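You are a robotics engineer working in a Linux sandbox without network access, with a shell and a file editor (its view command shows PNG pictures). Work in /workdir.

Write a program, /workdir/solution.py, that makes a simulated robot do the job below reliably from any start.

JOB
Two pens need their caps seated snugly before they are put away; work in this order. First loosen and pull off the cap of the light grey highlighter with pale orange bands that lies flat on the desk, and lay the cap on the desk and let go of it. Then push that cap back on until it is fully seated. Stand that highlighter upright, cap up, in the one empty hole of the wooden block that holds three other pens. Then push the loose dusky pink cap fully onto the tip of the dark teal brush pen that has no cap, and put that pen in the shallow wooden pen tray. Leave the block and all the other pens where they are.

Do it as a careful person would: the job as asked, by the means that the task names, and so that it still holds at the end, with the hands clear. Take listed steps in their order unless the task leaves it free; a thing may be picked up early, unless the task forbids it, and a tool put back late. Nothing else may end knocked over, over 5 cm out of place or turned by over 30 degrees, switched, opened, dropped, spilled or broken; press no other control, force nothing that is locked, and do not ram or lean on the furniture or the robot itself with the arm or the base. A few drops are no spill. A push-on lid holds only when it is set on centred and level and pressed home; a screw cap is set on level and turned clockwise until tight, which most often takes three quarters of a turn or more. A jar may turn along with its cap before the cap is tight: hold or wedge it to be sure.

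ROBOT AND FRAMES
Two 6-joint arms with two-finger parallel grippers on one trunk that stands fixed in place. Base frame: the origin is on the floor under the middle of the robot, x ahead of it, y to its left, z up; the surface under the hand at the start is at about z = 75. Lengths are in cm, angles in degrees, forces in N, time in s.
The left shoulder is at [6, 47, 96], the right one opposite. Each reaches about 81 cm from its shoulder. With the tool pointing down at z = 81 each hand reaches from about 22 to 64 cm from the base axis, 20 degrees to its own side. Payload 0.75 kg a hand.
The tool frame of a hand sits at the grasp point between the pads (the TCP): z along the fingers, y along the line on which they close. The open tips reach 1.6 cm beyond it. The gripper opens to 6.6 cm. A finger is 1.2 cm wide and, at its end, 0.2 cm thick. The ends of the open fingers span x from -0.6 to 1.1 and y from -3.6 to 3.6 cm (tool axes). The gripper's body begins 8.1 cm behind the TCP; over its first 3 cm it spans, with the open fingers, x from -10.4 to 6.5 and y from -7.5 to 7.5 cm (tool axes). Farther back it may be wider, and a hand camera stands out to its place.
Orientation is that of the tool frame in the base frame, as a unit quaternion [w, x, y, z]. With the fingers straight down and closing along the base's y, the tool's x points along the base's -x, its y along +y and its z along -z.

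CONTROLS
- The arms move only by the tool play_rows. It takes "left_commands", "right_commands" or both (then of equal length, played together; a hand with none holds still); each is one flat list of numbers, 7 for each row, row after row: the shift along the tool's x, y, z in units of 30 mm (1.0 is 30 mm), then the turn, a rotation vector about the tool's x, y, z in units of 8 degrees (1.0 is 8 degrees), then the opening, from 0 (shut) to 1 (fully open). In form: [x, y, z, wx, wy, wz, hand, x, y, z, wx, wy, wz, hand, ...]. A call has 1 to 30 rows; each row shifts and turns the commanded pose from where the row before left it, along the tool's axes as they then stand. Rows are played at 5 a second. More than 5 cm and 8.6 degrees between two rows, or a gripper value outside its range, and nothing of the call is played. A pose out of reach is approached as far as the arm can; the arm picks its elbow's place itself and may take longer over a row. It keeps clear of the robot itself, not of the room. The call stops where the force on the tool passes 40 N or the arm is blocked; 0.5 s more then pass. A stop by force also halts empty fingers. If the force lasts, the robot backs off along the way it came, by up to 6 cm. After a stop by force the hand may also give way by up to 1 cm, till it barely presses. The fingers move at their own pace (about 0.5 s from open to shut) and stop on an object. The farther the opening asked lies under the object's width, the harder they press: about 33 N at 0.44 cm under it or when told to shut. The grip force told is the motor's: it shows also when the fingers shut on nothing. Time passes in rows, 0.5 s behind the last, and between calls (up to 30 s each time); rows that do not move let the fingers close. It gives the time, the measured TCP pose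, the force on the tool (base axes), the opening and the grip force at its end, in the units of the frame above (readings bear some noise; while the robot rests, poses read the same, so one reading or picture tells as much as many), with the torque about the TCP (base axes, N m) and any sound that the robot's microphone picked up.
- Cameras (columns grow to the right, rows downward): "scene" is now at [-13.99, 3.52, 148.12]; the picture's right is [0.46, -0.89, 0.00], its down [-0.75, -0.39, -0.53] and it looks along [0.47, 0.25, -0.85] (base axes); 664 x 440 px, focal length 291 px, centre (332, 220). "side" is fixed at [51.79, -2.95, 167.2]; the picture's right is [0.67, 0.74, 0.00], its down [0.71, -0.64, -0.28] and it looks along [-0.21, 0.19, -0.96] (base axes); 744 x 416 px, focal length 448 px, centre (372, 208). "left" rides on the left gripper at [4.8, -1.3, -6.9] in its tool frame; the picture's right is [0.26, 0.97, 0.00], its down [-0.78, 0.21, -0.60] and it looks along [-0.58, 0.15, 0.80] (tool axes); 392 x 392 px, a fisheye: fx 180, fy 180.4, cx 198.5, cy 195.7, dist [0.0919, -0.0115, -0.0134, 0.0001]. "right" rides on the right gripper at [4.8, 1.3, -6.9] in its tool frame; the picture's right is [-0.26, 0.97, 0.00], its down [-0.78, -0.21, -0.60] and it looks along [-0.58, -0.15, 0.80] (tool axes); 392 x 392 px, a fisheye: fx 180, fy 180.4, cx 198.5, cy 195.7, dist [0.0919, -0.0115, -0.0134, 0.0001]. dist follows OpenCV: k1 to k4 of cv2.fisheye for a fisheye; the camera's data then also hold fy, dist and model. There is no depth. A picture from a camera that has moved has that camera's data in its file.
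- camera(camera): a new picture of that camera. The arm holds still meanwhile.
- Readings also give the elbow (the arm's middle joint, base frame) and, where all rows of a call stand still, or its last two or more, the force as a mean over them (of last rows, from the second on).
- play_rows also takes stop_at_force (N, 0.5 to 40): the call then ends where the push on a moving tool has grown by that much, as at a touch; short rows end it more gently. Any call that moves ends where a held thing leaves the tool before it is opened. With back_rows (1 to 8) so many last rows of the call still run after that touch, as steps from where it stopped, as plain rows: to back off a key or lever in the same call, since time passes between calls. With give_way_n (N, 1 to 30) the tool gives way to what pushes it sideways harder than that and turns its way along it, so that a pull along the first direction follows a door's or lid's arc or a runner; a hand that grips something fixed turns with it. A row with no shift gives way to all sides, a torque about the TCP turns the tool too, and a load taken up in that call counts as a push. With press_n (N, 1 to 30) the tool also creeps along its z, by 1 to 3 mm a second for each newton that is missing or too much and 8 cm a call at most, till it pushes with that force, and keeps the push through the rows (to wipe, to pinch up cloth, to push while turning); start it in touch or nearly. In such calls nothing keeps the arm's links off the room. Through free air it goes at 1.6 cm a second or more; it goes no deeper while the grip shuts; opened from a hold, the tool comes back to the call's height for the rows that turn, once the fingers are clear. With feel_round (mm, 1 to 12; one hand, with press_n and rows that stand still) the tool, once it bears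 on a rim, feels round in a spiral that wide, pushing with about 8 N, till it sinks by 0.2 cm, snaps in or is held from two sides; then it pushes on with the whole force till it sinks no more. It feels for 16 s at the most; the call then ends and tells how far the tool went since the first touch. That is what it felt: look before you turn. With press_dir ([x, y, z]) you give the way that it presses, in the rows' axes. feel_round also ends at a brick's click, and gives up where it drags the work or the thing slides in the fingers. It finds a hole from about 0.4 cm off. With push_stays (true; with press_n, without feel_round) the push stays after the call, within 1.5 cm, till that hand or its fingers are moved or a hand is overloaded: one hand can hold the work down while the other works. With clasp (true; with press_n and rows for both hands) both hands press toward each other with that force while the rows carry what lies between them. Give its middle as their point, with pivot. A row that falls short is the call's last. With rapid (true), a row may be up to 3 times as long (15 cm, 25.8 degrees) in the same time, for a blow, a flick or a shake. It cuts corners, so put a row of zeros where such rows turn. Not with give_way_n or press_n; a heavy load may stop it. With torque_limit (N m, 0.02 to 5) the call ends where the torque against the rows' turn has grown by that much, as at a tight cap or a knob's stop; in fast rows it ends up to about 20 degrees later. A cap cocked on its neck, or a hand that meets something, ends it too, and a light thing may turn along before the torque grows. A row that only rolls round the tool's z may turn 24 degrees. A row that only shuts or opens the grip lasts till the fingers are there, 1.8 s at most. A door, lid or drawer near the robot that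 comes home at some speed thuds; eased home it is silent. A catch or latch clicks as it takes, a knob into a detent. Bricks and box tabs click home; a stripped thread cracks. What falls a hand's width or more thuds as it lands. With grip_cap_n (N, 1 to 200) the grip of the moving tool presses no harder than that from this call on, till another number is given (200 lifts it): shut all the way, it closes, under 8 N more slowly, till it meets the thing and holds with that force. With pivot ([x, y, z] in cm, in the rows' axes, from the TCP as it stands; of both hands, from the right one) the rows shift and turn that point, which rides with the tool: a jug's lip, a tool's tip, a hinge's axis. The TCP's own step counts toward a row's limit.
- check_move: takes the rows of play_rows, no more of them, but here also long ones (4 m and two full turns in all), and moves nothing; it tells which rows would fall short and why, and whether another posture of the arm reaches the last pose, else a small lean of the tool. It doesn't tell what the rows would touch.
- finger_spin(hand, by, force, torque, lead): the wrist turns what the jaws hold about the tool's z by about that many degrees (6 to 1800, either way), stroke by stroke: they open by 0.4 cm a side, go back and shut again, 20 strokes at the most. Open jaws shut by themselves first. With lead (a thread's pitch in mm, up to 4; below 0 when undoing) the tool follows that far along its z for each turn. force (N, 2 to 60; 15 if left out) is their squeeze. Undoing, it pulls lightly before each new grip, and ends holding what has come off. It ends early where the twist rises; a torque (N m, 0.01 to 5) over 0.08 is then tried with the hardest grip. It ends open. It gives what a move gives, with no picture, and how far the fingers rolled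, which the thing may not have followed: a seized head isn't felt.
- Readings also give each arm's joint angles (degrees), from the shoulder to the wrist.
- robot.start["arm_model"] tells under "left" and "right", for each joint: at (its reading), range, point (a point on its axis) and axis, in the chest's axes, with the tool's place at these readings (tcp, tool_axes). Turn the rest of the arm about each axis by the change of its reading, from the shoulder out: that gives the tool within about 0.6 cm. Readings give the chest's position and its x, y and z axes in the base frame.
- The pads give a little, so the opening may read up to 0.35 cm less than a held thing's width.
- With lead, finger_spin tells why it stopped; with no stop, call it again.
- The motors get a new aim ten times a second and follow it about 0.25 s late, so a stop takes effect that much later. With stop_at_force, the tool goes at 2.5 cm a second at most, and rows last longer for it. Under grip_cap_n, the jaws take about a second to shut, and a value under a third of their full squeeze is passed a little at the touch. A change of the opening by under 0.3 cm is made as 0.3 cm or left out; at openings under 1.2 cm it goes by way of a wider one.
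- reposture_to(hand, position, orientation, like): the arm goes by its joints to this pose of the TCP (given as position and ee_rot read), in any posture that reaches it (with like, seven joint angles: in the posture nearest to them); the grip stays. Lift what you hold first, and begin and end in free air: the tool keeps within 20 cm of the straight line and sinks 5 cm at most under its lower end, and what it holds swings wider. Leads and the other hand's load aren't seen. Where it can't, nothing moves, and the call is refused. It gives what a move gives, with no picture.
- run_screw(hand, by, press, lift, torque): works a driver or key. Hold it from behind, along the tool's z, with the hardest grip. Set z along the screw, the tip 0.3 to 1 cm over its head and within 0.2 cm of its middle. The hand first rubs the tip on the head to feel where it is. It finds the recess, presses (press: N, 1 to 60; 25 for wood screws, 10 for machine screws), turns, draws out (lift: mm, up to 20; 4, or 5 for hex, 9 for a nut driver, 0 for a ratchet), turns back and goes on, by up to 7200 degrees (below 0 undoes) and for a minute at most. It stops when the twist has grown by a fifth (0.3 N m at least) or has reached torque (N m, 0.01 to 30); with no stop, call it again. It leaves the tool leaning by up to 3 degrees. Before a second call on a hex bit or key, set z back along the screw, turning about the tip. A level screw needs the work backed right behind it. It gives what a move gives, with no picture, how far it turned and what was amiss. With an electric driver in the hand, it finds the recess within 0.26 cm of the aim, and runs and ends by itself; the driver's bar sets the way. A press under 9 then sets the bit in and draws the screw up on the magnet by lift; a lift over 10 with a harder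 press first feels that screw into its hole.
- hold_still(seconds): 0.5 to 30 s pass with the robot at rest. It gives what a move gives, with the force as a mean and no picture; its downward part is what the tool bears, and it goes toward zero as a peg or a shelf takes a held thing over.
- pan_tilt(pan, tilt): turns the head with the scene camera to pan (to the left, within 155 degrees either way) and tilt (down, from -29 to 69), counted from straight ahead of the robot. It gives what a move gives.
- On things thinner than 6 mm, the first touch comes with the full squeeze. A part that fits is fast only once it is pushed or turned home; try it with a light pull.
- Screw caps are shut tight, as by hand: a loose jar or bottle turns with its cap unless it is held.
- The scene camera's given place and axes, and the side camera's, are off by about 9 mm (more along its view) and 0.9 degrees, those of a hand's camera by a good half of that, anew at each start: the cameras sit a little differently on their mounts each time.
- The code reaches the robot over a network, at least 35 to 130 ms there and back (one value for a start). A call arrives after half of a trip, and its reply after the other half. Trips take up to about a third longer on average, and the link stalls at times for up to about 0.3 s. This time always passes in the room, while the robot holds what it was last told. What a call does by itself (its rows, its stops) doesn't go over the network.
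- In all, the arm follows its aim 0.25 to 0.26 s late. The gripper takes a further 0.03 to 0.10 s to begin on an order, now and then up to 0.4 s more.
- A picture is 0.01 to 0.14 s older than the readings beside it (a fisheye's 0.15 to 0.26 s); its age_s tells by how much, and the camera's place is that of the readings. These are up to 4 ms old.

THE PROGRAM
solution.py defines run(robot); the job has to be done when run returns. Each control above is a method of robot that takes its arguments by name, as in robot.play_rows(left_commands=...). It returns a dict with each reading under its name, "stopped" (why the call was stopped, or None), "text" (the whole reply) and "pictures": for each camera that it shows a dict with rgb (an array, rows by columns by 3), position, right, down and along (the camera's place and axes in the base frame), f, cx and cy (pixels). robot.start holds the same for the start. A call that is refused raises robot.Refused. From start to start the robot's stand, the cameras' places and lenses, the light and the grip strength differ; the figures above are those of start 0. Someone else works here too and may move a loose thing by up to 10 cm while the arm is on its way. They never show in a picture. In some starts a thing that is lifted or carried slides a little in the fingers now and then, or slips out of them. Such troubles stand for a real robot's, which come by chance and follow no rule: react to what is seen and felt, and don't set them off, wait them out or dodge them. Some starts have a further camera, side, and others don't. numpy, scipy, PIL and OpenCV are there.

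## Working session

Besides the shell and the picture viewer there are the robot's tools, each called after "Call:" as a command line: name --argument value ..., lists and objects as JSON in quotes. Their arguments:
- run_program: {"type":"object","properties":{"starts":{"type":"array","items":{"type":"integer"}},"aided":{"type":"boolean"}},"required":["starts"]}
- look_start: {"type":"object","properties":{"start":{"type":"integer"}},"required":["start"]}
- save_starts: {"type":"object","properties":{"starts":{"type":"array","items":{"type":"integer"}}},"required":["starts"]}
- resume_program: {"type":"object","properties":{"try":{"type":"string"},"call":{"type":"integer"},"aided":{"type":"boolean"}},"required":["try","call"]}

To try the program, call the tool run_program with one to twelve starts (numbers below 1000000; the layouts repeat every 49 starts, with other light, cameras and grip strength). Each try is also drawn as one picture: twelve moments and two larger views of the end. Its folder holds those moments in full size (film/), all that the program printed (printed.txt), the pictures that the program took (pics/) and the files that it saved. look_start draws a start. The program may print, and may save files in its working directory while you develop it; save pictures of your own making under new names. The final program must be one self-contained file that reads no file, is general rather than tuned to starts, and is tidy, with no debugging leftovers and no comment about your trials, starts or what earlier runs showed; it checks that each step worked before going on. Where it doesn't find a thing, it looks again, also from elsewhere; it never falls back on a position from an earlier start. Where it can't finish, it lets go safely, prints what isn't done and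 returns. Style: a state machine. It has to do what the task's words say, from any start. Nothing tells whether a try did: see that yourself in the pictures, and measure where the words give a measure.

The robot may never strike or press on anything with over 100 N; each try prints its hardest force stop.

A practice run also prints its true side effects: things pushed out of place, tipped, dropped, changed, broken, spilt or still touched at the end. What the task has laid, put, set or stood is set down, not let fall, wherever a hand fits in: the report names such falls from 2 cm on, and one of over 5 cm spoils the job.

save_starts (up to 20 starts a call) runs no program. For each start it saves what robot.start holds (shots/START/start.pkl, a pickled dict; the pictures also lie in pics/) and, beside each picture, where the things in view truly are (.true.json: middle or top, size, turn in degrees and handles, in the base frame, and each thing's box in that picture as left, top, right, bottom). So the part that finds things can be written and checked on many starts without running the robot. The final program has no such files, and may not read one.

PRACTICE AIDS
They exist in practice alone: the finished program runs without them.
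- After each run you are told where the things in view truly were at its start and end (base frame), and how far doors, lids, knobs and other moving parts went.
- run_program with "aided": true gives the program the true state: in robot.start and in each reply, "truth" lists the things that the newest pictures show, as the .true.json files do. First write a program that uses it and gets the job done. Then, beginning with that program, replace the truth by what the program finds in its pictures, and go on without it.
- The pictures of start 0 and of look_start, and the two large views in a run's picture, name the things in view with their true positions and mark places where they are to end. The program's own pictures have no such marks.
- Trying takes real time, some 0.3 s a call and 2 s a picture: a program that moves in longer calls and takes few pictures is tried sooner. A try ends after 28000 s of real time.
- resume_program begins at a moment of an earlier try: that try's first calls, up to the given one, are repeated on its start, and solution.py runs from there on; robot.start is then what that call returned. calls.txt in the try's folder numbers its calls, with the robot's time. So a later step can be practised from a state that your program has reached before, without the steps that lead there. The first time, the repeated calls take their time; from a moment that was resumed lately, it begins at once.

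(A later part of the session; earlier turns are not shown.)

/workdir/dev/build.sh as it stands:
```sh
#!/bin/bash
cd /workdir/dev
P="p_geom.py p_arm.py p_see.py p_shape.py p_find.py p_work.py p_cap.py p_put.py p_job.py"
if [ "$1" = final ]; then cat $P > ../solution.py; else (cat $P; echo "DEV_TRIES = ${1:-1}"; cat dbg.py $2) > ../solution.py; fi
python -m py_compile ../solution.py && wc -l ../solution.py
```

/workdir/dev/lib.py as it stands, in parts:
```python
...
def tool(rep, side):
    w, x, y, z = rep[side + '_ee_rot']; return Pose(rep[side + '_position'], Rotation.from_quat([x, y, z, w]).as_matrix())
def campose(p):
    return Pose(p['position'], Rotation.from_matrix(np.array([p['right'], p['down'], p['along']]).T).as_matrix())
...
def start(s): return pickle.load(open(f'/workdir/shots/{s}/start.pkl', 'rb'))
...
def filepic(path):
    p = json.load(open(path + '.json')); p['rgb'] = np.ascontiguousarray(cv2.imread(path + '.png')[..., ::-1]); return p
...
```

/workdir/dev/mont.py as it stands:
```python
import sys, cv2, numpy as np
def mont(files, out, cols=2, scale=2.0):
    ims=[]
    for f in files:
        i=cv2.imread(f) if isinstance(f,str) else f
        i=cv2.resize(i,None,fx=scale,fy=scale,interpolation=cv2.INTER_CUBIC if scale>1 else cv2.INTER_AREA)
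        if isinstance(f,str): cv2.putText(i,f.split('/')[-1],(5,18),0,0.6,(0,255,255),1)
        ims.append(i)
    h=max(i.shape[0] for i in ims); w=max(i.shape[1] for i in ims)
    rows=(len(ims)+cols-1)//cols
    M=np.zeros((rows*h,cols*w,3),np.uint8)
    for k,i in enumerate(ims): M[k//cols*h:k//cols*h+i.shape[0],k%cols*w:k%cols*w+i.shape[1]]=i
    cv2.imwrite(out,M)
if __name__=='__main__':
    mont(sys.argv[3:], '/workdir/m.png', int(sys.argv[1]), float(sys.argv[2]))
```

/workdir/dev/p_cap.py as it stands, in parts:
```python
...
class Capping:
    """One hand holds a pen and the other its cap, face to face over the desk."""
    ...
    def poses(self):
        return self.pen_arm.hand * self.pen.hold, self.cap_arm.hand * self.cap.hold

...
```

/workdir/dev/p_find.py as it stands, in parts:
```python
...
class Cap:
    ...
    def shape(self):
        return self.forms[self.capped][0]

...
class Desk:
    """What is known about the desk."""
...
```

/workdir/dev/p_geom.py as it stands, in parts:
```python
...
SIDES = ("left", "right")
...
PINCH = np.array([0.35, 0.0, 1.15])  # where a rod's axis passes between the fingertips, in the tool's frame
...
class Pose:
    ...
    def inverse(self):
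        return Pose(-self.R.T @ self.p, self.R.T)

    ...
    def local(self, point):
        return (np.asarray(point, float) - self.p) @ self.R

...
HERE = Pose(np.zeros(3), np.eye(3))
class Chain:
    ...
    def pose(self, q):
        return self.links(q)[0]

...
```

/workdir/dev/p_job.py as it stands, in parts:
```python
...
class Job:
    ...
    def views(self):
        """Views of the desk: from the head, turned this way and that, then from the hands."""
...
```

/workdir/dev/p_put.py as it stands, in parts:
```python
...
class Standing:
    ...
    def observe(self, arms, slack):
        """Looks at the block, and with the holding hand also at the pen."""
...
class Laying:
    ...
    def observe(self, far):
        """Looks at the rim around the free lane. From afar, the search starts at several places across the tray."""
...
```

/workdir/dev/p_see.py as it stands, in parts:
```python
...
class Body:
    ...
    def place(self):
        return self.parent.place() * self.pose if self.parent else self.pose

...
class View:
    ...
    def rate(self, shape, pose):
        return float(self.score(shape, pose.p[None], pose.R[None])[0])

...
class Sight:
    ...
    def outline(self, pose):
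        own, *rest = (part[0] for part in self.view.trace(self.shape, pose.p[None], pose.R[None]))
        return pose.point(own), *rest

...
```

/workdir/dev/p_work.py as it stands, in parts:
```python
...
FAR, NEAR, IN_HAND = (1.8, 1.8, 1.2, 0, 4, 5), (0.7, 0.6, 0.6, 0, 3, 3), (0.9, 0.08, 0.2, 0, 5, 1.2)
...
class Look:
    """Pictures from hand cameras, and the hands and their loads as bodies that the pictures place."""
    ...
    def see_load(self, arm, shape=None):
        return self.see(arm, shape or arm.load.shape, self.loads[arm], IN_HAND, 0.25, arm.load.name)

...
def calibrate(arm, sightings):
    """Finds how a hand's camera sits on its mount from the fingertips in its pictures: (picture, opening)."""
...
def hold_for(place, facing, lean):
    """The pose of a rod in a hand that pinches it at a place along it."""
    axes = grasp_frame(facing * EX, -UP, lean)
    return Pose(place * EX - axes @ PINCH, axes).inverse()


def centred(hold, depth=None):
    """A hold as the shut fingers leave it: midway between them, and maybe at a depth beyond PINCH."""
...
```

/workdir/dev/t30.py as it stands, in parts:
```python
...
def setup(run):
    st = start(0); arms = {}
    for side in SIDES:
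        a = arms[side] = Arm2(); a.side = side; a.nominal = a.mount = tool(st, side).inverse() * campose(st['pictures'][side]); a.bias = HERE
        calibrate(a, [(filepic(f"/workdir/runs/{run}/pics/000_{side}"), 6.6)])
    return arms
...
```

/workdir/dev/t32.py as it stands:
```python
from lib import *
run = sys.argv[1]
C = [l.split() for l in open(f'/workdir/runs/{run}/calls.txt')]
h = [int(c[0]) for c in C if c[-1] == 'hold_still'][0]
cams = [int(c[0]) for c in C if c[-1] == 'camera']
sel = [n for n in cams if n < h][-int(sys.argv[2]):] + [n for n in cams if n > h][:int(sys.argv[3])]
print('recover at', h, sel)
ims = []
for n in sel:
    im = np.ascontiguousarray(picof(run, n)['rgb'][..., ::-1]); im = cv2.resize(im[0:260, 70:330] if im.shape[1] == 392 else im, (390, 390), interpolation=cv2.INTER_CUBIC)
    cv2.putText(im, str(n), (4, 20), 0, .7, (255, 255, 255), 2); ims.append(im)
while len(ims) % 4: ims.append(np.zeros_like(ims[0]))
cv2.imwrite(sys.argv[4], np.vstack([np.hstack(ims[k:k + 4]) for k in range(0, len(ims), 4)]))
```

View /workdir/m.png

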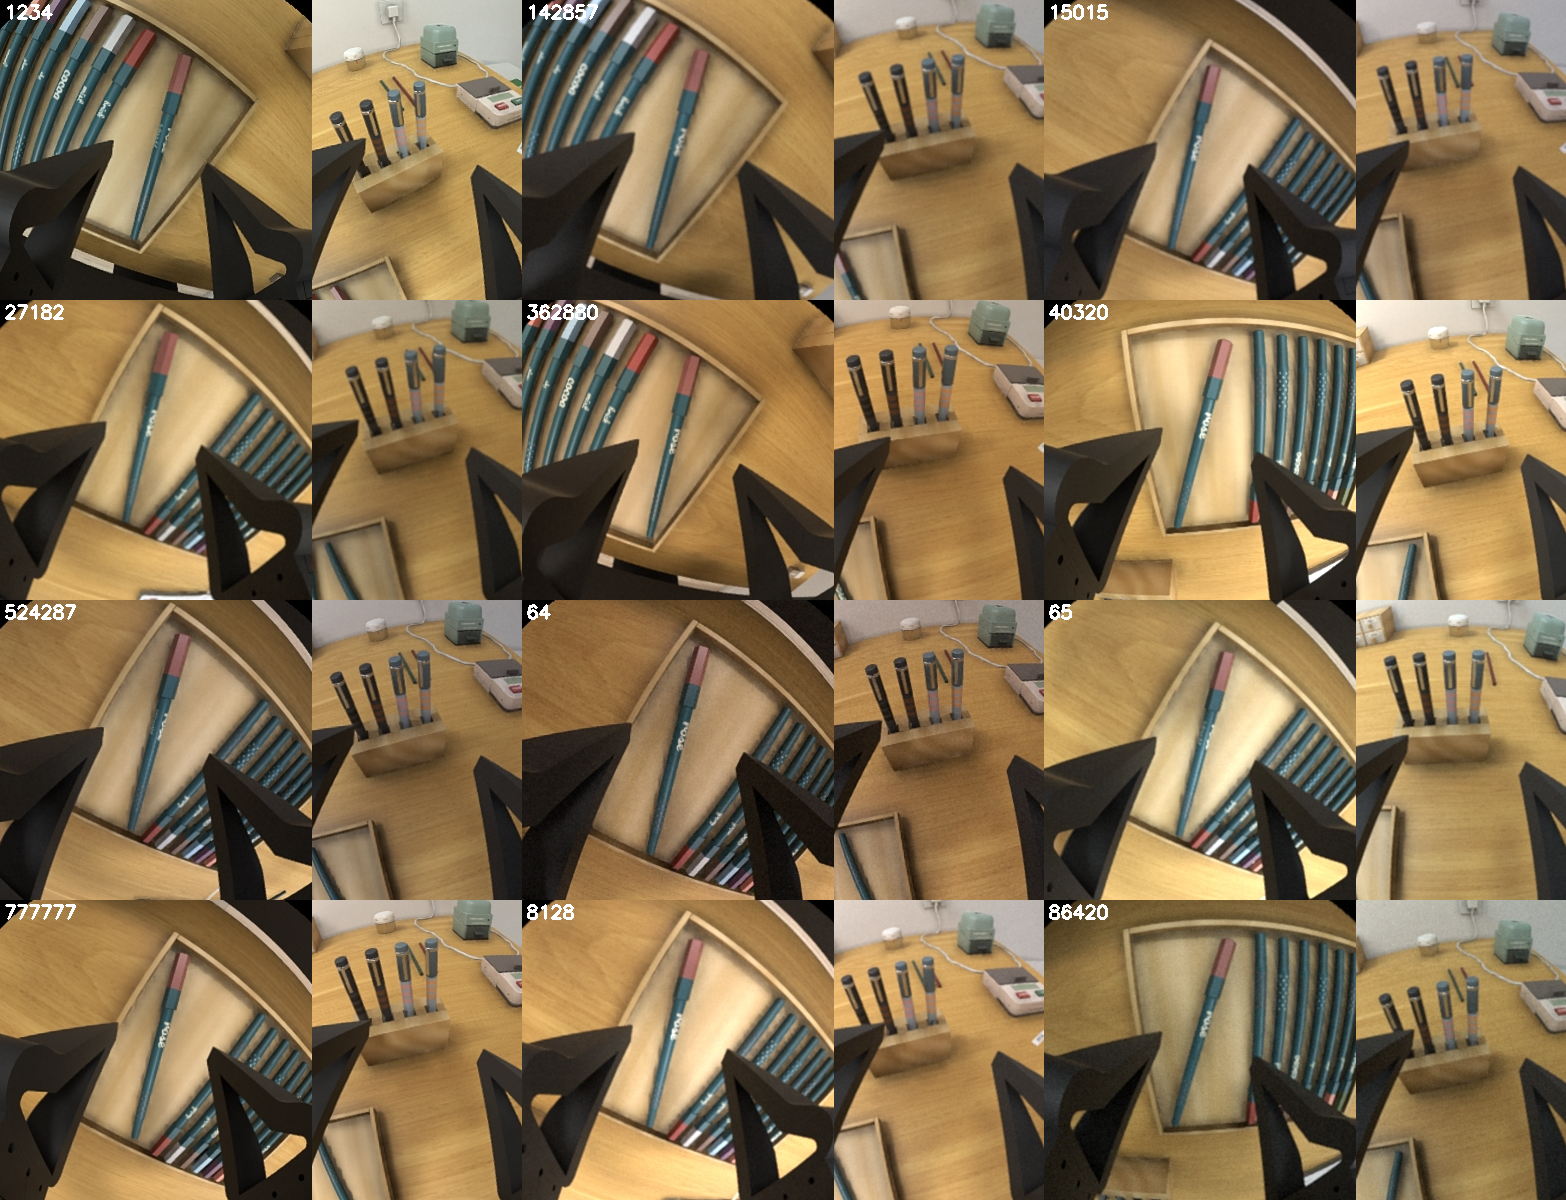

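```bash
cd /workdir/dev; export OMP_NUM_THREADS=1; python t32.py 039_start1234 4 4 /tmp/a.png; python t32.py 039_start8128 4 0 /tmp/b.png; python t32.py 039_start524287 8 0 /tmp/c.png; python - <<'EOF'
import cv2, numpy as np
im = np.vstack([cv2.imread(f'/tmp/{k}.png') for k in 'abc'])
cv2.imwrite('/workdir/m.png', cv2.resize(im, None, fx=0.85, fy=0.85, interpolation=cv2.INTER_AREA))
EOF
```

```text
recover at 161 [149, 150, 154, 155, 178, 196, 200, 203]
recover at 236 [229, 230, 234, 235]
recover at 180 [122, 123, 137, 138, 155, 156, 175, 176]
```

View /workdir/m.png

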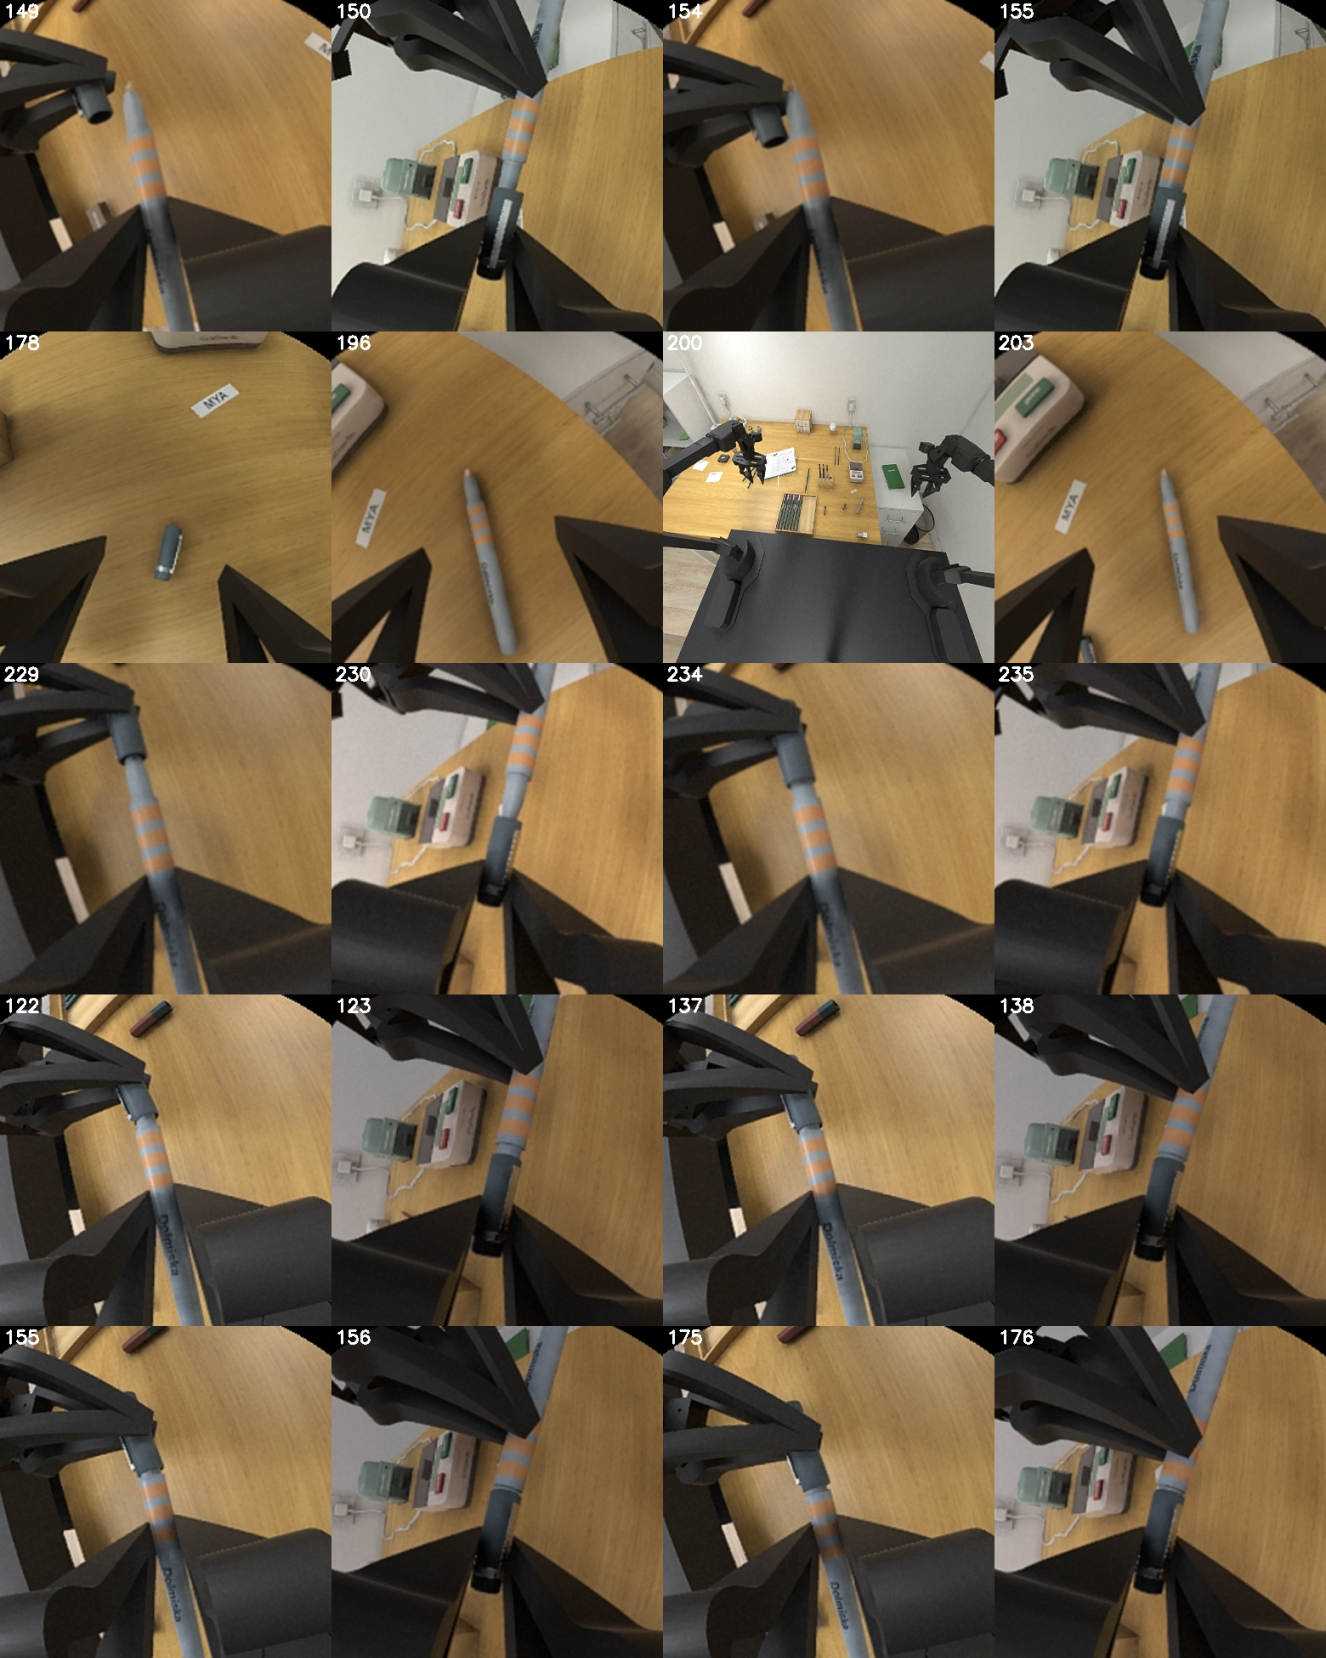

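```bash
cd /workdir/dev; ./build.sh 2; sed -n 80,140p dbg.py | cut -c1-260
```

```text
2100 ../solution.py
wrap(Desk, 'find', lambda s, r, t, v, near=None: say('  find', t.name, r, r and fp(slid(t.pose, t.shape.centre[0])), r and round(v.rate(t.shape, t.pose), 2), tru(t)))
wrap(Desk, 'find_block', lambda s, r, v: say('  block', s.block.known and (fp(s.block.pose), s.hole, round(v.rate(s.block.shape, s.block.pose), 2))))
wrap(Desk, 'find_tray', lambda s, r, v: say('  tray', s.tray.known and (s.lane, fp(s.tray.pose), round(v.rate(s.tray.shape, s.tray.pose), 2))))
wrap(Capping, 'plan', lambda s, r: say('  meeting', fp(r[0]), 'ups', r[0].R[:, 2], r[1].R[:, 2]))
def _obs(s, r, *a, **k):
    T = [SPY.truth.get(TRUE[t.name]) for t in (s.pen, s.cap)]
    say('  MISFIT', np.array(r), 'true gap', T[0] and T[1] and round(norm(np.subtract(T[0]['centre'], T[1]['centre'])) + s.pen.forms[False][0].centre[0] - s.cap.shape.centre[0], 2))
wrap(Capping, 'observe', _obs)
wrap(Standing, 'plan', lambda s, r, *a, **k: say('  behind', s.behind))
def _hole(s, look, arms, slack):
    say('  HOLE', s.desk.mouth(), s.arm.load and np.array(s.misfit()), tru(s.pen))
    if len(arms) == 1:
        home = s.pen_at(-HOLE_DEPTH); shows, pose = look.views[s.watcher].climb(s.pen.above_hole(HOLE_DEPTH), home, (0.3, 0.2, 0.2, 0, 2, 2))
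        say('  stands', SPY.n, 'held' if s.arm.load else 'free', round(shows, 2), home.local(pose.p))
wrap(Standing, 'observe', _hole)
wrap(Laying, 'plan', lambda s, r: say('  lane', fp(r), np.array(s.leeway(r))))
wrap(Laying, 'check', lambda s, r: say('  inside', r, np.array(s.leeway(s.tray.inverse() * s.pen.pose)), tru(s.pen)))
wrap(Laying, 'observe', lambda s, look, far: say('  TRAY', SPY.n, far, fp(s.tray), round(look.sights[0].view.rate(s.desk.tray.shape, s.tray), 2)))
wrap(Hands, 'lower', lambda s, r, arm, pose: say('  rests', arm.load.name, round(r, 2)))
REC = []
_play = Rig.play
def play(self, aims):
    before = {a: (a.q.copy(), a.aim.copy(), a.band(a.q)) for a in aims}
    try: _play(self, aims)
    finally:
        for a, p in aims.items(): REC.append(dict(n=SPY.n, side=a.side, q0=before[a][0], aim0=before[a][1], band=before[a][2], aims=np.array(p), q1=a.q.copy(), load=a.load and a.load.name, path=PATHS.get(a), t=SPY.last['time']))
        PATHS.clear()
Rig.play = play
PATHS = {}
wrap(Rig, 'follow', None, lambda s, paths, free=True: PATHS.update({a: (np.array(p), free) for a, p in paths.items()}))
def snapshot(job):
    robot = job.robot; job.robot = job.rig.robot = None
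    try: pickle.dump(job.__dict__, open(f'state_{SPY.n:03d}.pkl', 'wb'))
    except Exception as e: say('no snapshot', e)
    job.robot = job.rig.robot = robot
for _n in list(Job.STEPS) + ['prepare', 'survey', 'clear', 'examine', 'recover', 'give_up']:
    wrap(Job, _n, None, (lambda n: lambda s: STATE_.__setitem__(0, n) or say(f'== {n} call {SPY.n} t {SPY.last["time"]} cpu {time.process_time():.0f}'))(_n))
_init = Trouble.__init__
def _trouble(self, *a):
    _init(self, *a); say('  TROUBLE', SPY.n, *a)
Trouble.__init__ = _trouble
def run(robot):
    global SPY
    SPY = Spy(robot); job = Job(SPY); job.TRIES = int(DEV_TRIES)
    try: job.run()
    except Exception: say(traceback.format_exc()); print(traceback.format_exc()[-600:])
    pickle.dump(REC, open('rec.pkl', 'wb'))
    say('END', SPY.n, SPY.last['time'], job.todo)
```

Call:
run_program --starts '[1234,8128,524287,27182,4242]' --aided true

```text
start 1234: the program ran to its end; ended at 754 s after 347 calls; force stops 0; side effects: none; picture: runs/040_start1234/film.png
truly, at the start (base frame, cm): apricot highlighter middle [54.2, -3.0, 75.6], turned -90.0 degrees; marker stand's hole top [52.0, 4.1, 75.4], turned -90.0 degrees; rose brush pen middle [54.1, 23.0, 75.5], turned -90.0 degrees; pen tray top [33.0, 26.0, 75.5], turned -90.0 degrees; black fineliner cap middle [51.9, 11.9, 87.2], turned 0.0 degrees; sepia fineliner cap middle [51.9, 9.3, 87.2], turned 0.0 degrees; blush highlighter cap middle [51.9, 6.7, 87.2], turned 0.0 degrees; brick brush pen middle [32.5, 24.3, 76.0], turned -90.0 degrees; mist brush pen middle [32.7, 26.3, 76.0], turned -90.0 degrees; brick pen cap middle [40.0, 24.3, 76.1], turned -90.0 degrees; mist pen cap middle [40.2, 26.3, 76.1], turned -90.0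 degrees; cocoa brush pen middle [32.6, 28.4, 76.0], turned -90.0 degrees; cocoa pen cap middle [40.1, 28.4, 76.1], turned -90.0 degrees; pen tray middle [33.0, 26.0, 75.8], turned -90.0 degrees; sky brush pen middle [32.5, 30.4, 76.0], turned -90.0 degrees; sky pen cap middle [40.0, 30.4, 76.1], turned -90.0 degrees
truly, at the end (base frame, cm): apricot highlighter middle [52.8, 4.0, 81.6], turned -43.0 degrees; marker stand's hole top [52.7, 4.1, 75.4], turned -86.0 degrees; rose brush pen middle [32.8, 17.8, 76.1], turned 108.0 degrees; pen tray top [33.0, 26.0, 75.5], turned -90.0 degrees; moss brush pen middle [32.5, 36.6, 76.0], turned -90.0 degrees; coral brush pen middle [32.6, 34.5, 76.0], turned -90.0 degrees; plum brush pen middle [32.7, 32.5, 76.0], turned -90.0 degrees; moss pen cap middle [40.0, 36.6, 76.1], turned -90.0 degrees; sky brush pen middle [32.5, 30.4, 76.0], turned -90.0 degrees; coral pen cap middle [40.1, 34.5, 76.1], turned -90.0 degrees; cocoa brush pen middle [32.6, 28.4, 76.0], turned -90.0 degrees; plum pen cap middle [40.2, 32.5, 76.1], turned -90.0 degrees; sky pen cap middle [40.0, 30.4, 76.1], turned -90.0 degrees; mist brush pen middle [32.7, 26.3, 76.0], turned -90.0 degrees; cocoa pen cap middle [40.1, 28.4, 76.1], turned -90.0 degrees; pen tray middle [33.0, 26.0, 75.8], turned -90.0 degrees
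truly, parts that move: print key slides from 0 (shut) to 2 (open) mm: -0 at the start, -0 to -0 on the way, -0 at the end; label printer's power key slides from 0 (shut) to 2 (open) mm: -0 at the start, -0 to -0 on the way, -0 at the end; cassette flap turns from 0 (shut) to 110 (open) degrees: -0 at the start, -0 to -0 on the way, -0 at the end

start 8128: the program ran to its end; ended at 732 s after 342 calls; force stops 0; side effects: none; picture: runs/040_start8128/film.png
truly, at the start (base frame, cm): apricot highlighter middle [54.2, -8.0, 75.6], turned -90.0 degrees; marker stand's hole top [52.0, -0.9, 75.4], turned -90.0 degrees; rose brush pen middle [54.1, 18.0, 75.5], turned -90.0 degrees; pen tray top [33.0, 21.0, 75.5], turned -90.0 degrees; blush highlighter cap middle [51.9, 1.7, 87.2], turned 0.0 degrees; plum pen cap middle [40.2, 27.5, 76.1], turned -90.0 degrees; coral pen cap middle [40.1, 29.5, 76.1], turned -90.0 degrees; sky pen cap middle [40.0, 25.4, 76.1], turned -90.0 degrees; moss pen cap middle [40.0, 31.6, 76.1], turned -90.0 degrees; sepia fineliner cap middle [51.9, 4.3, 87.2], turned 0.0 degrees; cocoa pen cap middle [40.1, 23.4, 76.1], turned -90.0 degrees; mist pen cap middle [40.2, 21.3, 76.1], turned -90.0 degrees; plum brush pen middle [32.7, 27.5, 76.0], turned -90.0 degrees; coral brush pen middle [32.6, 29.5, 76.0], turned -90.0 degrees; sky brush pen middle [32.5, 25.4, 76.0], turned -90.0 degrees; moss brush pen middle [32.5, 31.6, 76.0], turned -90.0 degrees
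truly, at the end (base frame, cm): apricot highlighter middle [52.4, -0.8, 81.6], turned -3.0 degrees; marker stand's hole top [52.3, -0.7, 75.4], turned -88.0 degrees; rose brush pen middle [33.8, 13.5, 76.1], turned -110.0 degrees; pen tray top [33.0, 21.0, 75.5], turned -90.0 degrees; moss brush pen middle [32.5, 31.6, 76.0], turned -90.0 degrees; coral brush pen middle [32.6, 29.5, 76.0], turned -90.0 degrees; moss pen cap middle [40.0, 31.6, 76.1], turned -90.0 degrees; plum brush pen middle [32.7, 27.5, 76.0], turned -90.0 degrees; coral pen cap middle [40.1, 29.5, 76.1], turned -90.0 degrees; sky brush pen middle [32.5, 25.4, 76.0], turned -90.0 degrees; plum pen cap middle [40.2, 27.5, 76.1], turned -90.0 degrees; cocoa brush pen middle [32.6, 23.4, 76.0], turned -90.0 degrees; sky pen cap middle [40.0, 25.4, 76.1], turned -90.0 degrees; eraser middle [25.0, -23.0, 75.6], turned -90.0 degrees; mist brush pen middle [32.7, 21.3, 76.0], turned -90.0 degrees; cocoa pen cap middle [40.1, 23.4, 76.1], turned -90.0 degrees
truly, parts that move: print key slides from 0 (shut) to 2 (open) mm: -0 at the start, -0 to -0 on the way, -0 at the end; label printer's power key slides from 0 (shut) to 2 (open) mm: -0 at the start, -0 to -0 on the way, -0 at the end; cassette flap turns from 0 (shut) to 110 (open) degrees: -0 at the start, -0 to -0 on the way, -0 at the end

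start 524287: the program ran to its end; ended at 740 s after 330 calls; force stops 0; side effects: none; picture: runs/040_start524287/film.png
truly, at the start (base frame, cm): apricot highlighter middle [54.2, -8.0, 75.6], turned -90.0 degrees; marker stand's hole top [52.0, -0.9, 75.4], turned -90.0 degrees; rose brush pen middle [54.1, 18.0, 75.5], turned -90.0 degrees; pen tray top [33.0, 21.0, 75.5], turned -90.0 degrees; plum pen cap middle [40.2, 27.5, 76.1], turned -90.0 degrees; sky pen cap middle [40.0, 25.4, 76.1], turned -90.0 degrees; coral pen cap middle [40.1, 29.5, 76.1], turned -90.0 degrees; cocoa pen cap middle [40.1, 23.4, 76.1], turned -90.0 degrees; moss pen cap middle [40.0, 31.6, 76.1], turned -90.0 degrees; black fineliner cap middle [51.9, 6.9, 87.2], turned 0.0 degrees; mist pen cap middle [40.2, 21.3, 76.1], turned -90.0 degrees; brick pen cap middle [40.0, 19.3, 76.1], turned -90.0 degrees; plum brush pen middle [32.7, 27.5, 76.0], turned -90.0 degrees; sky brush pen middle [32.5, 25.4, 76.0], turned -90.0 degrees; coral brush pen middle [32.6, 29.5, 76.0], turned -90.0 degrees; cocoa brush pen middle [32.6, 23.4, 76.0], turned -90.0 degrees
truly, at the end (base frame, cm): apricot highlighter middle [52.3, -1.0, 81.6], turned -61.0 degrees; marker stand's hole top [52.1, -0.9, 75.4], turned -89.0 degrees; rose brush pen middle [33.8, 13.3, 76.1], turned -72.0 degrees; pen tray top [33.0, 21.0, 75.5], turned -90.0 degrees; moss brush pen middle [32.5, 31.6, 76.0], turned -90.0 degrees; coral brush pen middle [32.6, 29.5, 76.0], turned -90.0 degrees; plum brush pen middle [32.7, 27.5, 76.0], turned -90.0 degrees; moss pen cap middle [40.0, 31.6, 76.1], turned -90.0 degrees; coral pen cap middle [40.1, 29.5, 76.1], turned -90.0 degrees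; sky brush pen middle [32.5, 25.4, 76.0], turned -90.0 degrees; plum pen cap middle [40.2, 27.5, 76.1], turned -90.0 degrees; cocoa brush pen middle [32.6, 23.4, 76.0], turned -90.0 degrees; sky pen cap middle [40.0, 25.4, 76.1], turned -90.0 degrees; mist brush pen middle [32.7, 21.3, 76.0], turned -90.0 degrees; eraser middle [25.0, -23.0, 75.6], turned -90.0 degrees; cocoa pen cap middle [40.1, 23.4, 76.1], turned -90.0 degrees
truly, parts that move: print key slides from 0 (shut) to 2 (open) mm: -0 at the start, -0 to -0 on the way, -0 at the end; label printer's power key slides from 0 (shut) to 2 (open) mm: -0 at the start, -0 to -0 on the way, -0 at the end; cassette flap turns from 0 (shut) to 110 (open) degrees: -0 at the start, -0 to -0 on the way, -0 at the end

start 27182: the program ran to its end; ended at 711 s after 325 calls; force stops 0; side effects: none; picture: runs/040_start27182/film.png
truly, at the start (base frame, cm): apricot highlighter middle [54.2, -8.0, 75.6], turned -90.0 degrees; marker stand's hole top [52.0, -0.9, 75.4], turned -90.0 degrees; rose brush pen middle [54.0, 18.0, 75.5], turned -90.0 degrees; pen tray top [33.0, 21.0, 75.5], turned -90.0 degrees; blush highlighter cap middle [51.9, 1.7, 87.2], turned 0.0 degrees; sepia fineliner cap middle [51.9, 4.3, 87.2], turned 0.0 degrees; black fineliner cap middle [51.9, 6.9, 87.2], turned 0.0 degrees; rose pen cap middle [35.6, 2.0, 75.6], turned -90.0 degrees; mist pen cap middle [40.2, 21.3, 76.1], turned -90.0 degrees; brick pen cap middle [40.0, 19.3, 76.1], turned -90.0 degrees; mist brush pen middle [32.7, 21.3, 76.0], turned -90.0 degrees; cocoa pen cap middle [40.1, 23.4, 76.1], turned -90.0 degrees; brick brush pen middle [32.5, 19.3, 76.0], turned -90.0 degrees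; cocoa brush pen middle [32.6, 23.4, 76.0], turned -90.0 degrees; blush highlighter middle [52.0, 1.7, 81.6], turned 0.0 degrees; sky pen cap middle [40.0, 25.4, 76.1], turned -90.0 degrees
truly, at the end (base frame, cm): apricot highlighter middle [52.1, -1.0, 81.6], turned -8.0 degrees; marker stand's hole top [52.0, -0.9, 75.4], turned -90.0 degrees; rose brush pen middle [32.7, 13.1, 76.1], turned 108.0 degrees; pen tray top [33.0, 21.0, 75.5], turned -90.0 degrees; moss brush pen middle [32.5, 31.6, 76.0], turned -90.0 degrees; coral brush pen middle [32.6, 29.5, 76.0], turned -90.0 degrees; moss pen cap middle [40.0, 31.6, 76.1], turned -90.0 degrees; plum brush pen middle [32.7, 27.5, 76.0], turned -90.0 degrees; coral pen cap middle [40.1, 29.5, 76.1], turned -90.0 degrees; sky brush pen middle [32.5, 25.4, 76.0], turned -90.0 degrees; plum pen cap middle [40.2, 27.5, 76.1], turned -90.0 degrees; cocoa brush pen middle [32.6, 23.4, 76.0], turned -90.0 degrees; sky pen cap middle [40.0, 25.4, 76.1], turned -90.0 degrees; eraser middle [25.0, -23.0, 75.6], turned -90.0 degrees; mist brush pen middle [32.7, 21.3, 76.0], turned -90.0 degrees; cocoa pen cap middle [40.1, 23.4, 76.1], turned -90.0 degrees
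truly, parts that move: print key slides from 0 (shut) to 2 (open) mm: -0 at the start, -0 to -0 on the way, -0 at the end; cassette flap turns from 0 (shut) to 110 (open) degrees: -0 at the start, -0 to -0 on the way, -0 at the end; label printer's power key slides from 0 (shut) to 2 (open) mm: -0 at the start, -0 to -0 on the way, -0 at the end

start 4242: the program ran to its end; ended at 672 s after 312 calls; force stops 0; side effects: none; picture: runs/040_start4242/film.png
truly, at the start (base frame, cm): apricot highlighter middle [54.2, -8.0, 75.6], turned -90.0 degrees; marker stand's hole top [52.0, -0.9, 75.4], turned -90.0 degrees; rose brush pen middle [54.1, 18.0, 75.5], turned -90.0 degrees; pen tray top [33.0, 21.0, 75.5], turned -90.0 degrees; blush highlighter cap middle [51.9, 1.7, 87.2], turned 0.0 degrees; eraser middle [25.0, -23.0, 75.6], turned -90.0 degrees; rose pen cap middle [35.6, 2.0, 75.6], turned -90.0 degrees; sepia fineliner cap middle [51.9, 4.3, 87.2], turned 0.0 degrees; black fineliner cap middle [51.9, 6.9, 87.2], turned 0.0 degrees; blush highlighter middle [52.0, 1.7, 81.6], turned 0.0 degrees; misspelt label middle [49.5, -19.0, 75.0], turned -66.0 degrees; sepia fineliner middle [52.0, 4.3, 81.6], turned 0.0 degrees; label printer's power key middle [56.6, -18.4, 78.8], slid to -0.0 (shut 0.0, open 0.2); cocoa brush pen middle [32.6, 23.4, 76.0], turned -90.0 degrees; mist brush pen middle [32.7, 21.3, 76.0], turned -90.0 degrees; cocoa pen cap middle [40.1, 23.4, 76.1], turned -90.0 degrees
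truly, at the end (base frame, cm): apricot highlighter middle [52.3, -0.9, 81.6], turned -2.0 degrees; marker stand's hole top [52.4, -0.9, 75.4], turned -88.0 degrees; rose brush pen middle [33.6, 13.4, 76.1], turned -110.0 degrees; pen tray top [33.0, 21.0, 75.5], turned -90.0 degrees; moss brush pen middle [32.5, 31.6, 76.0], turned -90.0 degrees; coral brush pen middle [32.6, 29.5, 76.0], turned -90.0 degrees; moss pen cap middle [40.0, 31.6, 76.1], turned -90.0 degrees; plum brush pen middle [32.7, 27.5, 76.0], turned -90.0 degrees; coral pen cap middle [40.1, 29.5, 76.1], turned -90.0 degrees; sky brush pen middle [32.5, 25.4, 76.0], turned -90.0 degrees; plum pen cap middle [40.2, 27.5, 76.1], turned -90.0 degrees; cocoa brush pen middle [32.6, 23.4, 76.0], turned -90.0 degrees; sky pen cap middle [40.0, 25.4, 76.1], turned -90.0 degrees; eraser middle [25.0, -23.0, 75.6], turned -90.0 degrees; mist brush pen middle [32.7, 21.3, 76.0], turned -90.0 degrees; cocoa pen cap middle [40.1, 23.4, 76.1], turned -90.0 degrees
truly, parts that move: label printer's power key slides from 0 (shut) to 2 (open) mm: -0 at the start, -0 to -0 on the way, -0 at the end; print key slides from 0 (shut) to 2 (open) mm: -0 at the start, -0 to -0 on the way, -0 at the end; cassette flap turns from 0 (shut) to 110 (open) degrees: -0 at the start, -0 to -0 on the way, -0 at the end
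```

```bash
cd /workdir/dev; export OMP_NUM_THREADS=1; sed -n '/^class Sight/,$p' p_see.py; grep -n "def picof\|def filepic" -A6 lib.py | cut -c1-200; cat > t38.py <<'EOF'
from lib import *
from types import SimpleNamespace as NS
class Arm2:
    hand = property(lambda s: s.pose * s.bias)
def side_of(run, n):
    return 'left' if glob.glob(f'/workdir/runs/{run}/pics/{n:03d}_left.*') else 'right' if glob.glob(f'/workdir/runs/{run}/pics/{n:03d}_right.*') else None
def sessions(run):
    """Runs of picture pairs (pen hand, cap hand) in which both hands hold something."""
    C = [l.split() for l in open(f'/workdir/runs/{run}/calls.txt')]
    cams = [(int(c[0]), side_of(run, int(c[0]))) for c in C if c[-1] == 'camera']
    out, k = [], 0
    while k < len(cams) - 1:
        seq, k0 = [], k
        while k < len(cams) - 1 and cams[k + 1][0] == cams[k][0] + 1 and cams[k][1] and cams[k + 1][1] and (not seq or cams[k][1] == cams[k0][1]):
            seq.append((cams[k][0], cams[k + 1][0])); k += 2
        if len(seq) > 2: out.append(dict(run=run, pen_side=cams[k0][1], pairs=seq, before={s: [n for n, t in cams[:k0] if t == s][-1] for s in SIDES}))
        if not seq: k += 1
    return out
if __name__ == '__main__':
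    for run in sys.argv[1:]:
        for s in sessions(run): print(run, s['pen_side'], s['pairs'][0], len(s['pairs']), s['before'])
EOF
python t38.py 039_start1234 039_start8128 039_start524287 039_start27182
```

```text
class Sight:
    """A shape, as it shows in a view."""

    def __init__(self, view, shape, body):
        self.view, self.shape, self.body = view, shape, body
        self.targets = self.normals = self.weights = None

    def outline(self, pose):
        own, *rest = (part[0] for part in self.view.trace(self.shape, pose.p[None], pose.R[None]))
        return pose.point(own), *rest

    def measure(self, pose, reach):
        """Finds the shape's edges within so many pixels of where they would be at a pose."""
        view, (_, pixels, normals, depths) = self.view, self.outline(pose)
        offsets = np.arange(-reach, reach + 0.1, 0.5)
        line = pixels + normals * offsets[:, None, None]
        span = normals * np.clip(depths, 1.2, 2.5)[:, None]
        step = view.sample(view.features, line - span) - view.sample(view.features, line + span)
        clear = view.sample(view.clear, line - span) * view.sample(view.clear, line + span)
        good = likeness(step, self.shape.contrast) * clear
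        best = np.argmax(good * np.exp(-0.5 * (offsets[:, None] / reach) ** 2), axis=0)
        fine = offsets[best, None] + np.arange(-2.0, 2.1, 0.5)
        profile = view.sample(view.rgb, pixels[:, None] + normals[:, None] * fine[..., None])
        fall = (np.diff(profile, axis=1) * (profile[:, -1:] - profile[:, :1])).sum(-1)
        fall = np.maximum(fall - 0.3 * fall.max(axis=1, keepdims=True), 0) + 1e-6
        found = (fall * (fine[:, 1:] - 0.25)).sum(1) / fall.sum(1)
        self.targets, self.normals = pixels + normals * found[:, None], normals
        self.weights = good[best, np.arange(len(best))] ** 2 * self.shape.weight

    def linearised(self, bodies):
        """How far the outline misses its edges, and how that changes as the bodies move."""
        points, pixels = self.outline(self.body.place())[:2]
        nudged = self.view.pixels(points + 0.01 * np.eye(3)[:, None]) - self.view.pixels(points)
        slope = (nudged * self.normals).sum(-1).T / 0.01
        rows = np.zeros((len(points), len(bodies), 6))
        for sign, line in ((1, self.body.line()), (-1, self.view.camera.line())):
            for link in line:
                place = link.place()
                rows[:, bodies.index(link)] += sign * np.hstack(
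                    [slope @ place.R, np.cross(points - place.p, slope) @ place.R])
        return rows.reshape(len(points), -1), ((self.targets - pixels) * self.normals).sum(1), self.weights


def fit(sights):
    """Moves the bodies until the outlines lie on the edges that were found for them."""
    bodies = list(dict.fromkeys(body for sight in sights for body in sight.body.line() + sight.view.camera.line()))
    stiffness = np.concatenate([body.slack for body in bodies]) ** -2.0
    for scales in ((50, 20, 6, 3, 2, 1.5), (2, 1), (1.5, 0.8), (1, 0.7)):
        for scale in scales:
            J, errors, weights = (np.concatenate(part) for part in zip(*(sight.linearised(bodies) for sight in sights)))
            weights = weights / (1 + (errors / scale) ** 2) ** 2
            offsets = np.concatenate([body.offset() for body in bodies])
            step = np.linalg.solve(J.T @ (J * weights[:, None]) + np.diag(stiffness),
                                   J.T @ (weights * errors) - stiffness * offsets)
            for body, change in zip(bodies, step.reshape(-1, 6)):
                body.pose = body.pose * Pose(change[:3], rotation(change[3:]))
        for sight in sights:
            sight.measure(sight.body.place(), 2.0)
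35:def filepic(path):
36-    p = json.load(open(path + '.json')); p['rgb'] = np.ascontiguousarray(cv2.imread(path + '.png')[..., ::-1]); return p
37-I0 = Pose([0, 0, 0], np.eye(3))
38-_cal = {}
39-def mount(s, side):
40-    if (s, side) not in _cal:
41-        st = start(s) if isinstance(s, int) else pickle.load(open(f'/workdir/runs/{s}/log.pkl', 'rb'))[0]
--
72:def picof(run, n):
73-    calls = [int(l.split()[0]) for l in open(f'/workdir/runs/{run}/calls.txt') if l.split()[-1] == 'camera']
74-    fs = sorted((f for f in glob.glob(f'/workdir/runs/{run}/pics/*.png') if not os.path.basename(f).startswith('000')), key=lambda f: int(os.path.basename(f).split('_')[0]))
75-    return filepic(fs[calls.index(n)][:-4])
```

```bash
cd /workdir/dev; export OMP_NUM_THREADS=1; cat > t38.py <<'EOF'
from lib import *
from types import SimpleNamespace as NS
from functools import lru_cache
class Arm2:
    hand = property(lambda s: s.pose * s.bias)
@lru_cache(None)
def index(run):
    calls = [int(l.split()[0]) for l in open(f'/workdir/runs/{run}/calls.txt') if l.split()[-1] == 'camera']
    fs = sorted((f for f in glob.glob(f'/workdir/runs/{run}/pics/*.png') if not os.path.basename(f).startswith('000')), key=lambda f: int(os.path.basename(f).split('_')[0]))
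    return {n: f[:-4] for n, f in zip(calls, fs)}
def sessions(run):
    cams = [(n, f.split('_')[-1]) for n, f in index(run).items()]
    out, k = [], 0
    while k < len(cams) - 1:
        seq, k0 = [], k
        while k < len(cams) - 1 and cams[k + 1][0] == cams[k][0] + 1 and {cams[k][1], cams[k + 1][1]} == set(SIDES) and (not seq or cams[k][1] == cams[k0][1]):
            seq.append((cams[k][0], cams[k + 1][0])); k += 2
        if len(seq) > 2 and cams[k0 - 1][1] != cams[k0][1] and [t for _, t in cams[k0 - 4:k0]] == [cams[k0 - 1][1]] * 4:
            out.append(dict(run=run, pen_side=cams[k0][1], pairs=seq, before={s: [n for n, t in cams[:k0] if t == s][-1] for s in SIDES}))
        if not seq: k += 1
    return out
ST = start(0); NOM = {s: tool(ST, s).inverse() * campose(ST['pictures'][s]) for s in SIDES}
def replay(s, each):
    run, pics, arms = s['run'], {}, {}
    rig = NS(robot=NS(camera=lambda camera: {'pictures': pics}))
    desk = Desk(); pen = desk.marker if s['pen_side'] == 'right' else desk.brush; pen.capped = False
    def show(arm, n):
        pics[arm.side] = filepic(index(run)[n]); arm.pose = campose(pics[arm.side]) * NOM[arm.side].inverse()
    for side, n0 in zip(SIDES, (2, 4)):
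        a = arms[side] = Arm2(); a.side, a.mount, a.bias = side, NOM[side], HERE
        calibrate(a, [(filepic(f'/workdir/runs/{run}/pics/000_{side}'), 6.6), (filepic(index(run)[n0]), 6.6)])
        t = a.load = pen if side == s['pen_side'] else pen.cap
        a.width = 2 * t.shape.radius - 0.1
        show(a, s['before'][side])
        lean = np.degrees(np.arcsin(abs(a.pose.R[2, 0])))
        t.hold = t.first_hold = centred(hold_for(t.grasp.places[0], t.grasp.facing, lean), 0.1)
        for _ in range(2):
            look = Look(rig, a); look.see_load(a); look.keep()
        a.bias = HERE
    pen_arm = arms[s['pen_side']]; cap_arm = [a for a in arms.values() if a is not pen_arm][0]
    rig.other = lambda arm: cap_arm
    c = Capping(NS(rig=rig), pen, pen_arm); looks = []
    keep = Look.keep
    def kept(self): looks.append(self); keep(self)
    Look.keep = kept
    try:
        for k, (n1, n2) in enumerate(s['pairs']):
            show(pen_arm, n1); show(cap_arm, n2)
            try: r = c.observe(FAR, False) if k == 0 else c.observe()
            except Trouble as e: print(n1, e); break
            each(c, k, n1, r, looks[-1])
    finally: Look.keep = keep
def draw(look, arm, text, Z=3):
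    view = look.views[arm]
    im = cv2.resize(np.ascontiguousarray(view.rgb[..., ::-1].astype(np.uint8)), None, fx=Z, fy=Z, interpolation=cv2.INTER_CUBIC)
    for S in look.sights:
        if S.view is not view: continue
        for p, g in zip(S.outline(S.body.place())[1], np.sqrt(S.weights / S.shape.weight)):
            a = tuple(np.round(((p + .5) * Z - .5) * 16).clip(-1e5, 1e5).astype(int).tolist())
            cv2.circle(im, a, 22, (0, int(255 * min(1, 2 * g)), int(255 * min(1, 2 - 2 * g))), -1, cv2.LINE_AA, 4)
    x = 110 if arm.side == 'right' else 165
    im = im[25 * Z:165 * Z, x * Z:(x + 100) * Z].copy(); cv2.putText(im, text, (4, 20), 0, .6, (255, 255, 255), 2); return im
if __name__ == '__main__':
    s = sessions(sys.argv[1])[int(sys.argv[2])]; ims = []
    def each(c, k, n, r, look):
        pen, cap = c.poses(); m = pen.local(cap.p)
        print(n, np.array(r), m[1:], [round(S.view.rate(S.shape, S.body.place()), 2) for S in look.sights], *(f"| {t.hold.local(PINCH)[[0, 2]]} {np.degrees(np.arcsin(abs(t.hold.R[2, 0]))):.0f}" for t in (c.pen, c.cap)))
        ims.append(np.vstack([draw(look, a, str(n)) for a in (c.pen_arm, c.cap_arm)]))
    replay(s, each)
    sel = [ims[int(k)] for k in sys.argv[3:]] or ims[:5]
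    cv2.imwrite('/workdir/m.png', np.hstack(sel))
EOF
python t38.py 039_start1234 0
```

```text
98 [4.02 2.65 3.76 0.  ] [ 2.63 -0.35] [0.7, 0.53, 0.47] | [-3.42  0.13] 27 | [1.77 0.05] 27
103 [2.59 0.49 3.1  0.  ] [-0.43 -0.24] [0.72, 0.52, 0.49] | [-3.42  0.15] 26 | [ 1.83 -0.  ] 28
108 [2.87 0.34 2.22 0.  ] [-0.19 -0.28] [0.72, 0.53, 0.5] | [-3.42  0.14] 26 | [ 1.83 -0.02] 27
111 [3.06 0.21 0.46 0.  ] [-0.21  0.03] [0.71, 0.52, 0.51] | [-3.42  0.15] 26 | [ 1.91 -0.1 ] 28
114 [3.11 0.12 0.47 0.  ] [-0.12  0.02] [0.71, 0.47, 0.51] | [-3.42  0.14] 26 | [ 1.84 -0.04] 27
119 [3.14 0.19 0.39 0.  ] [-0.13  0.14] [0.71, 0.46, 0.51] | [-3.42  0.15] 26 | [ 1.83 -0.03] 27
122 [3.04 0.24 0.8  0.  ] [-0.21  0.11] [0.71, 0.42, 0.51] | [-3.42  0.14] 26 | [ 1.91 -0.03] 28
126 [3.23 0.24 0.33 0.  ] [-0.2   0.14] [0.71, 0.47, 0.51] | [-3.42  0.14] 26 | [1.77 0.1 ] 27
131 [3.11 0.09 0.14 0.  ] [-0.08 -0.05] [0.71, 0.47, 0.52] | [-3.42  0.14] 26 | [1.75 0.1 ] 28
135 [2.3  0.12 0.36 1.  ] [0.11 0.05] [0.72, 0.49, 0.51, 0.0] | [-3.42  0.14] 26 | [1.77 0.11] 27
140 [2.15 0.07 0.73 1.  ] [-0.04  0.06] [0.72, 0.46, 0.47, 0.0] | [-3.42  0.14] 26 | [1.76 0.11] 27
145 [1.02 0.28 0.4  1.  ] [0.16 0.23] [0.71, 0.31, 0.47, 0.06] | [-3.43  0.19] 28 | [1.75 0.14] 28
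149 [1.53 0.2  1.58 1.  ] [ 0.2 -0. ] [0.73, 0.39, 0.47, 0.04] | [-3.43  0.17] 28 | [1.75 0.09] 27
154 [0.22 0.08 1.55 1.  ] [ 0.08 -0.01] [0.67, 0.39, 0.44, 0.11] | [-3.43  0.21] 29 | [1.78 0.13] 28
```

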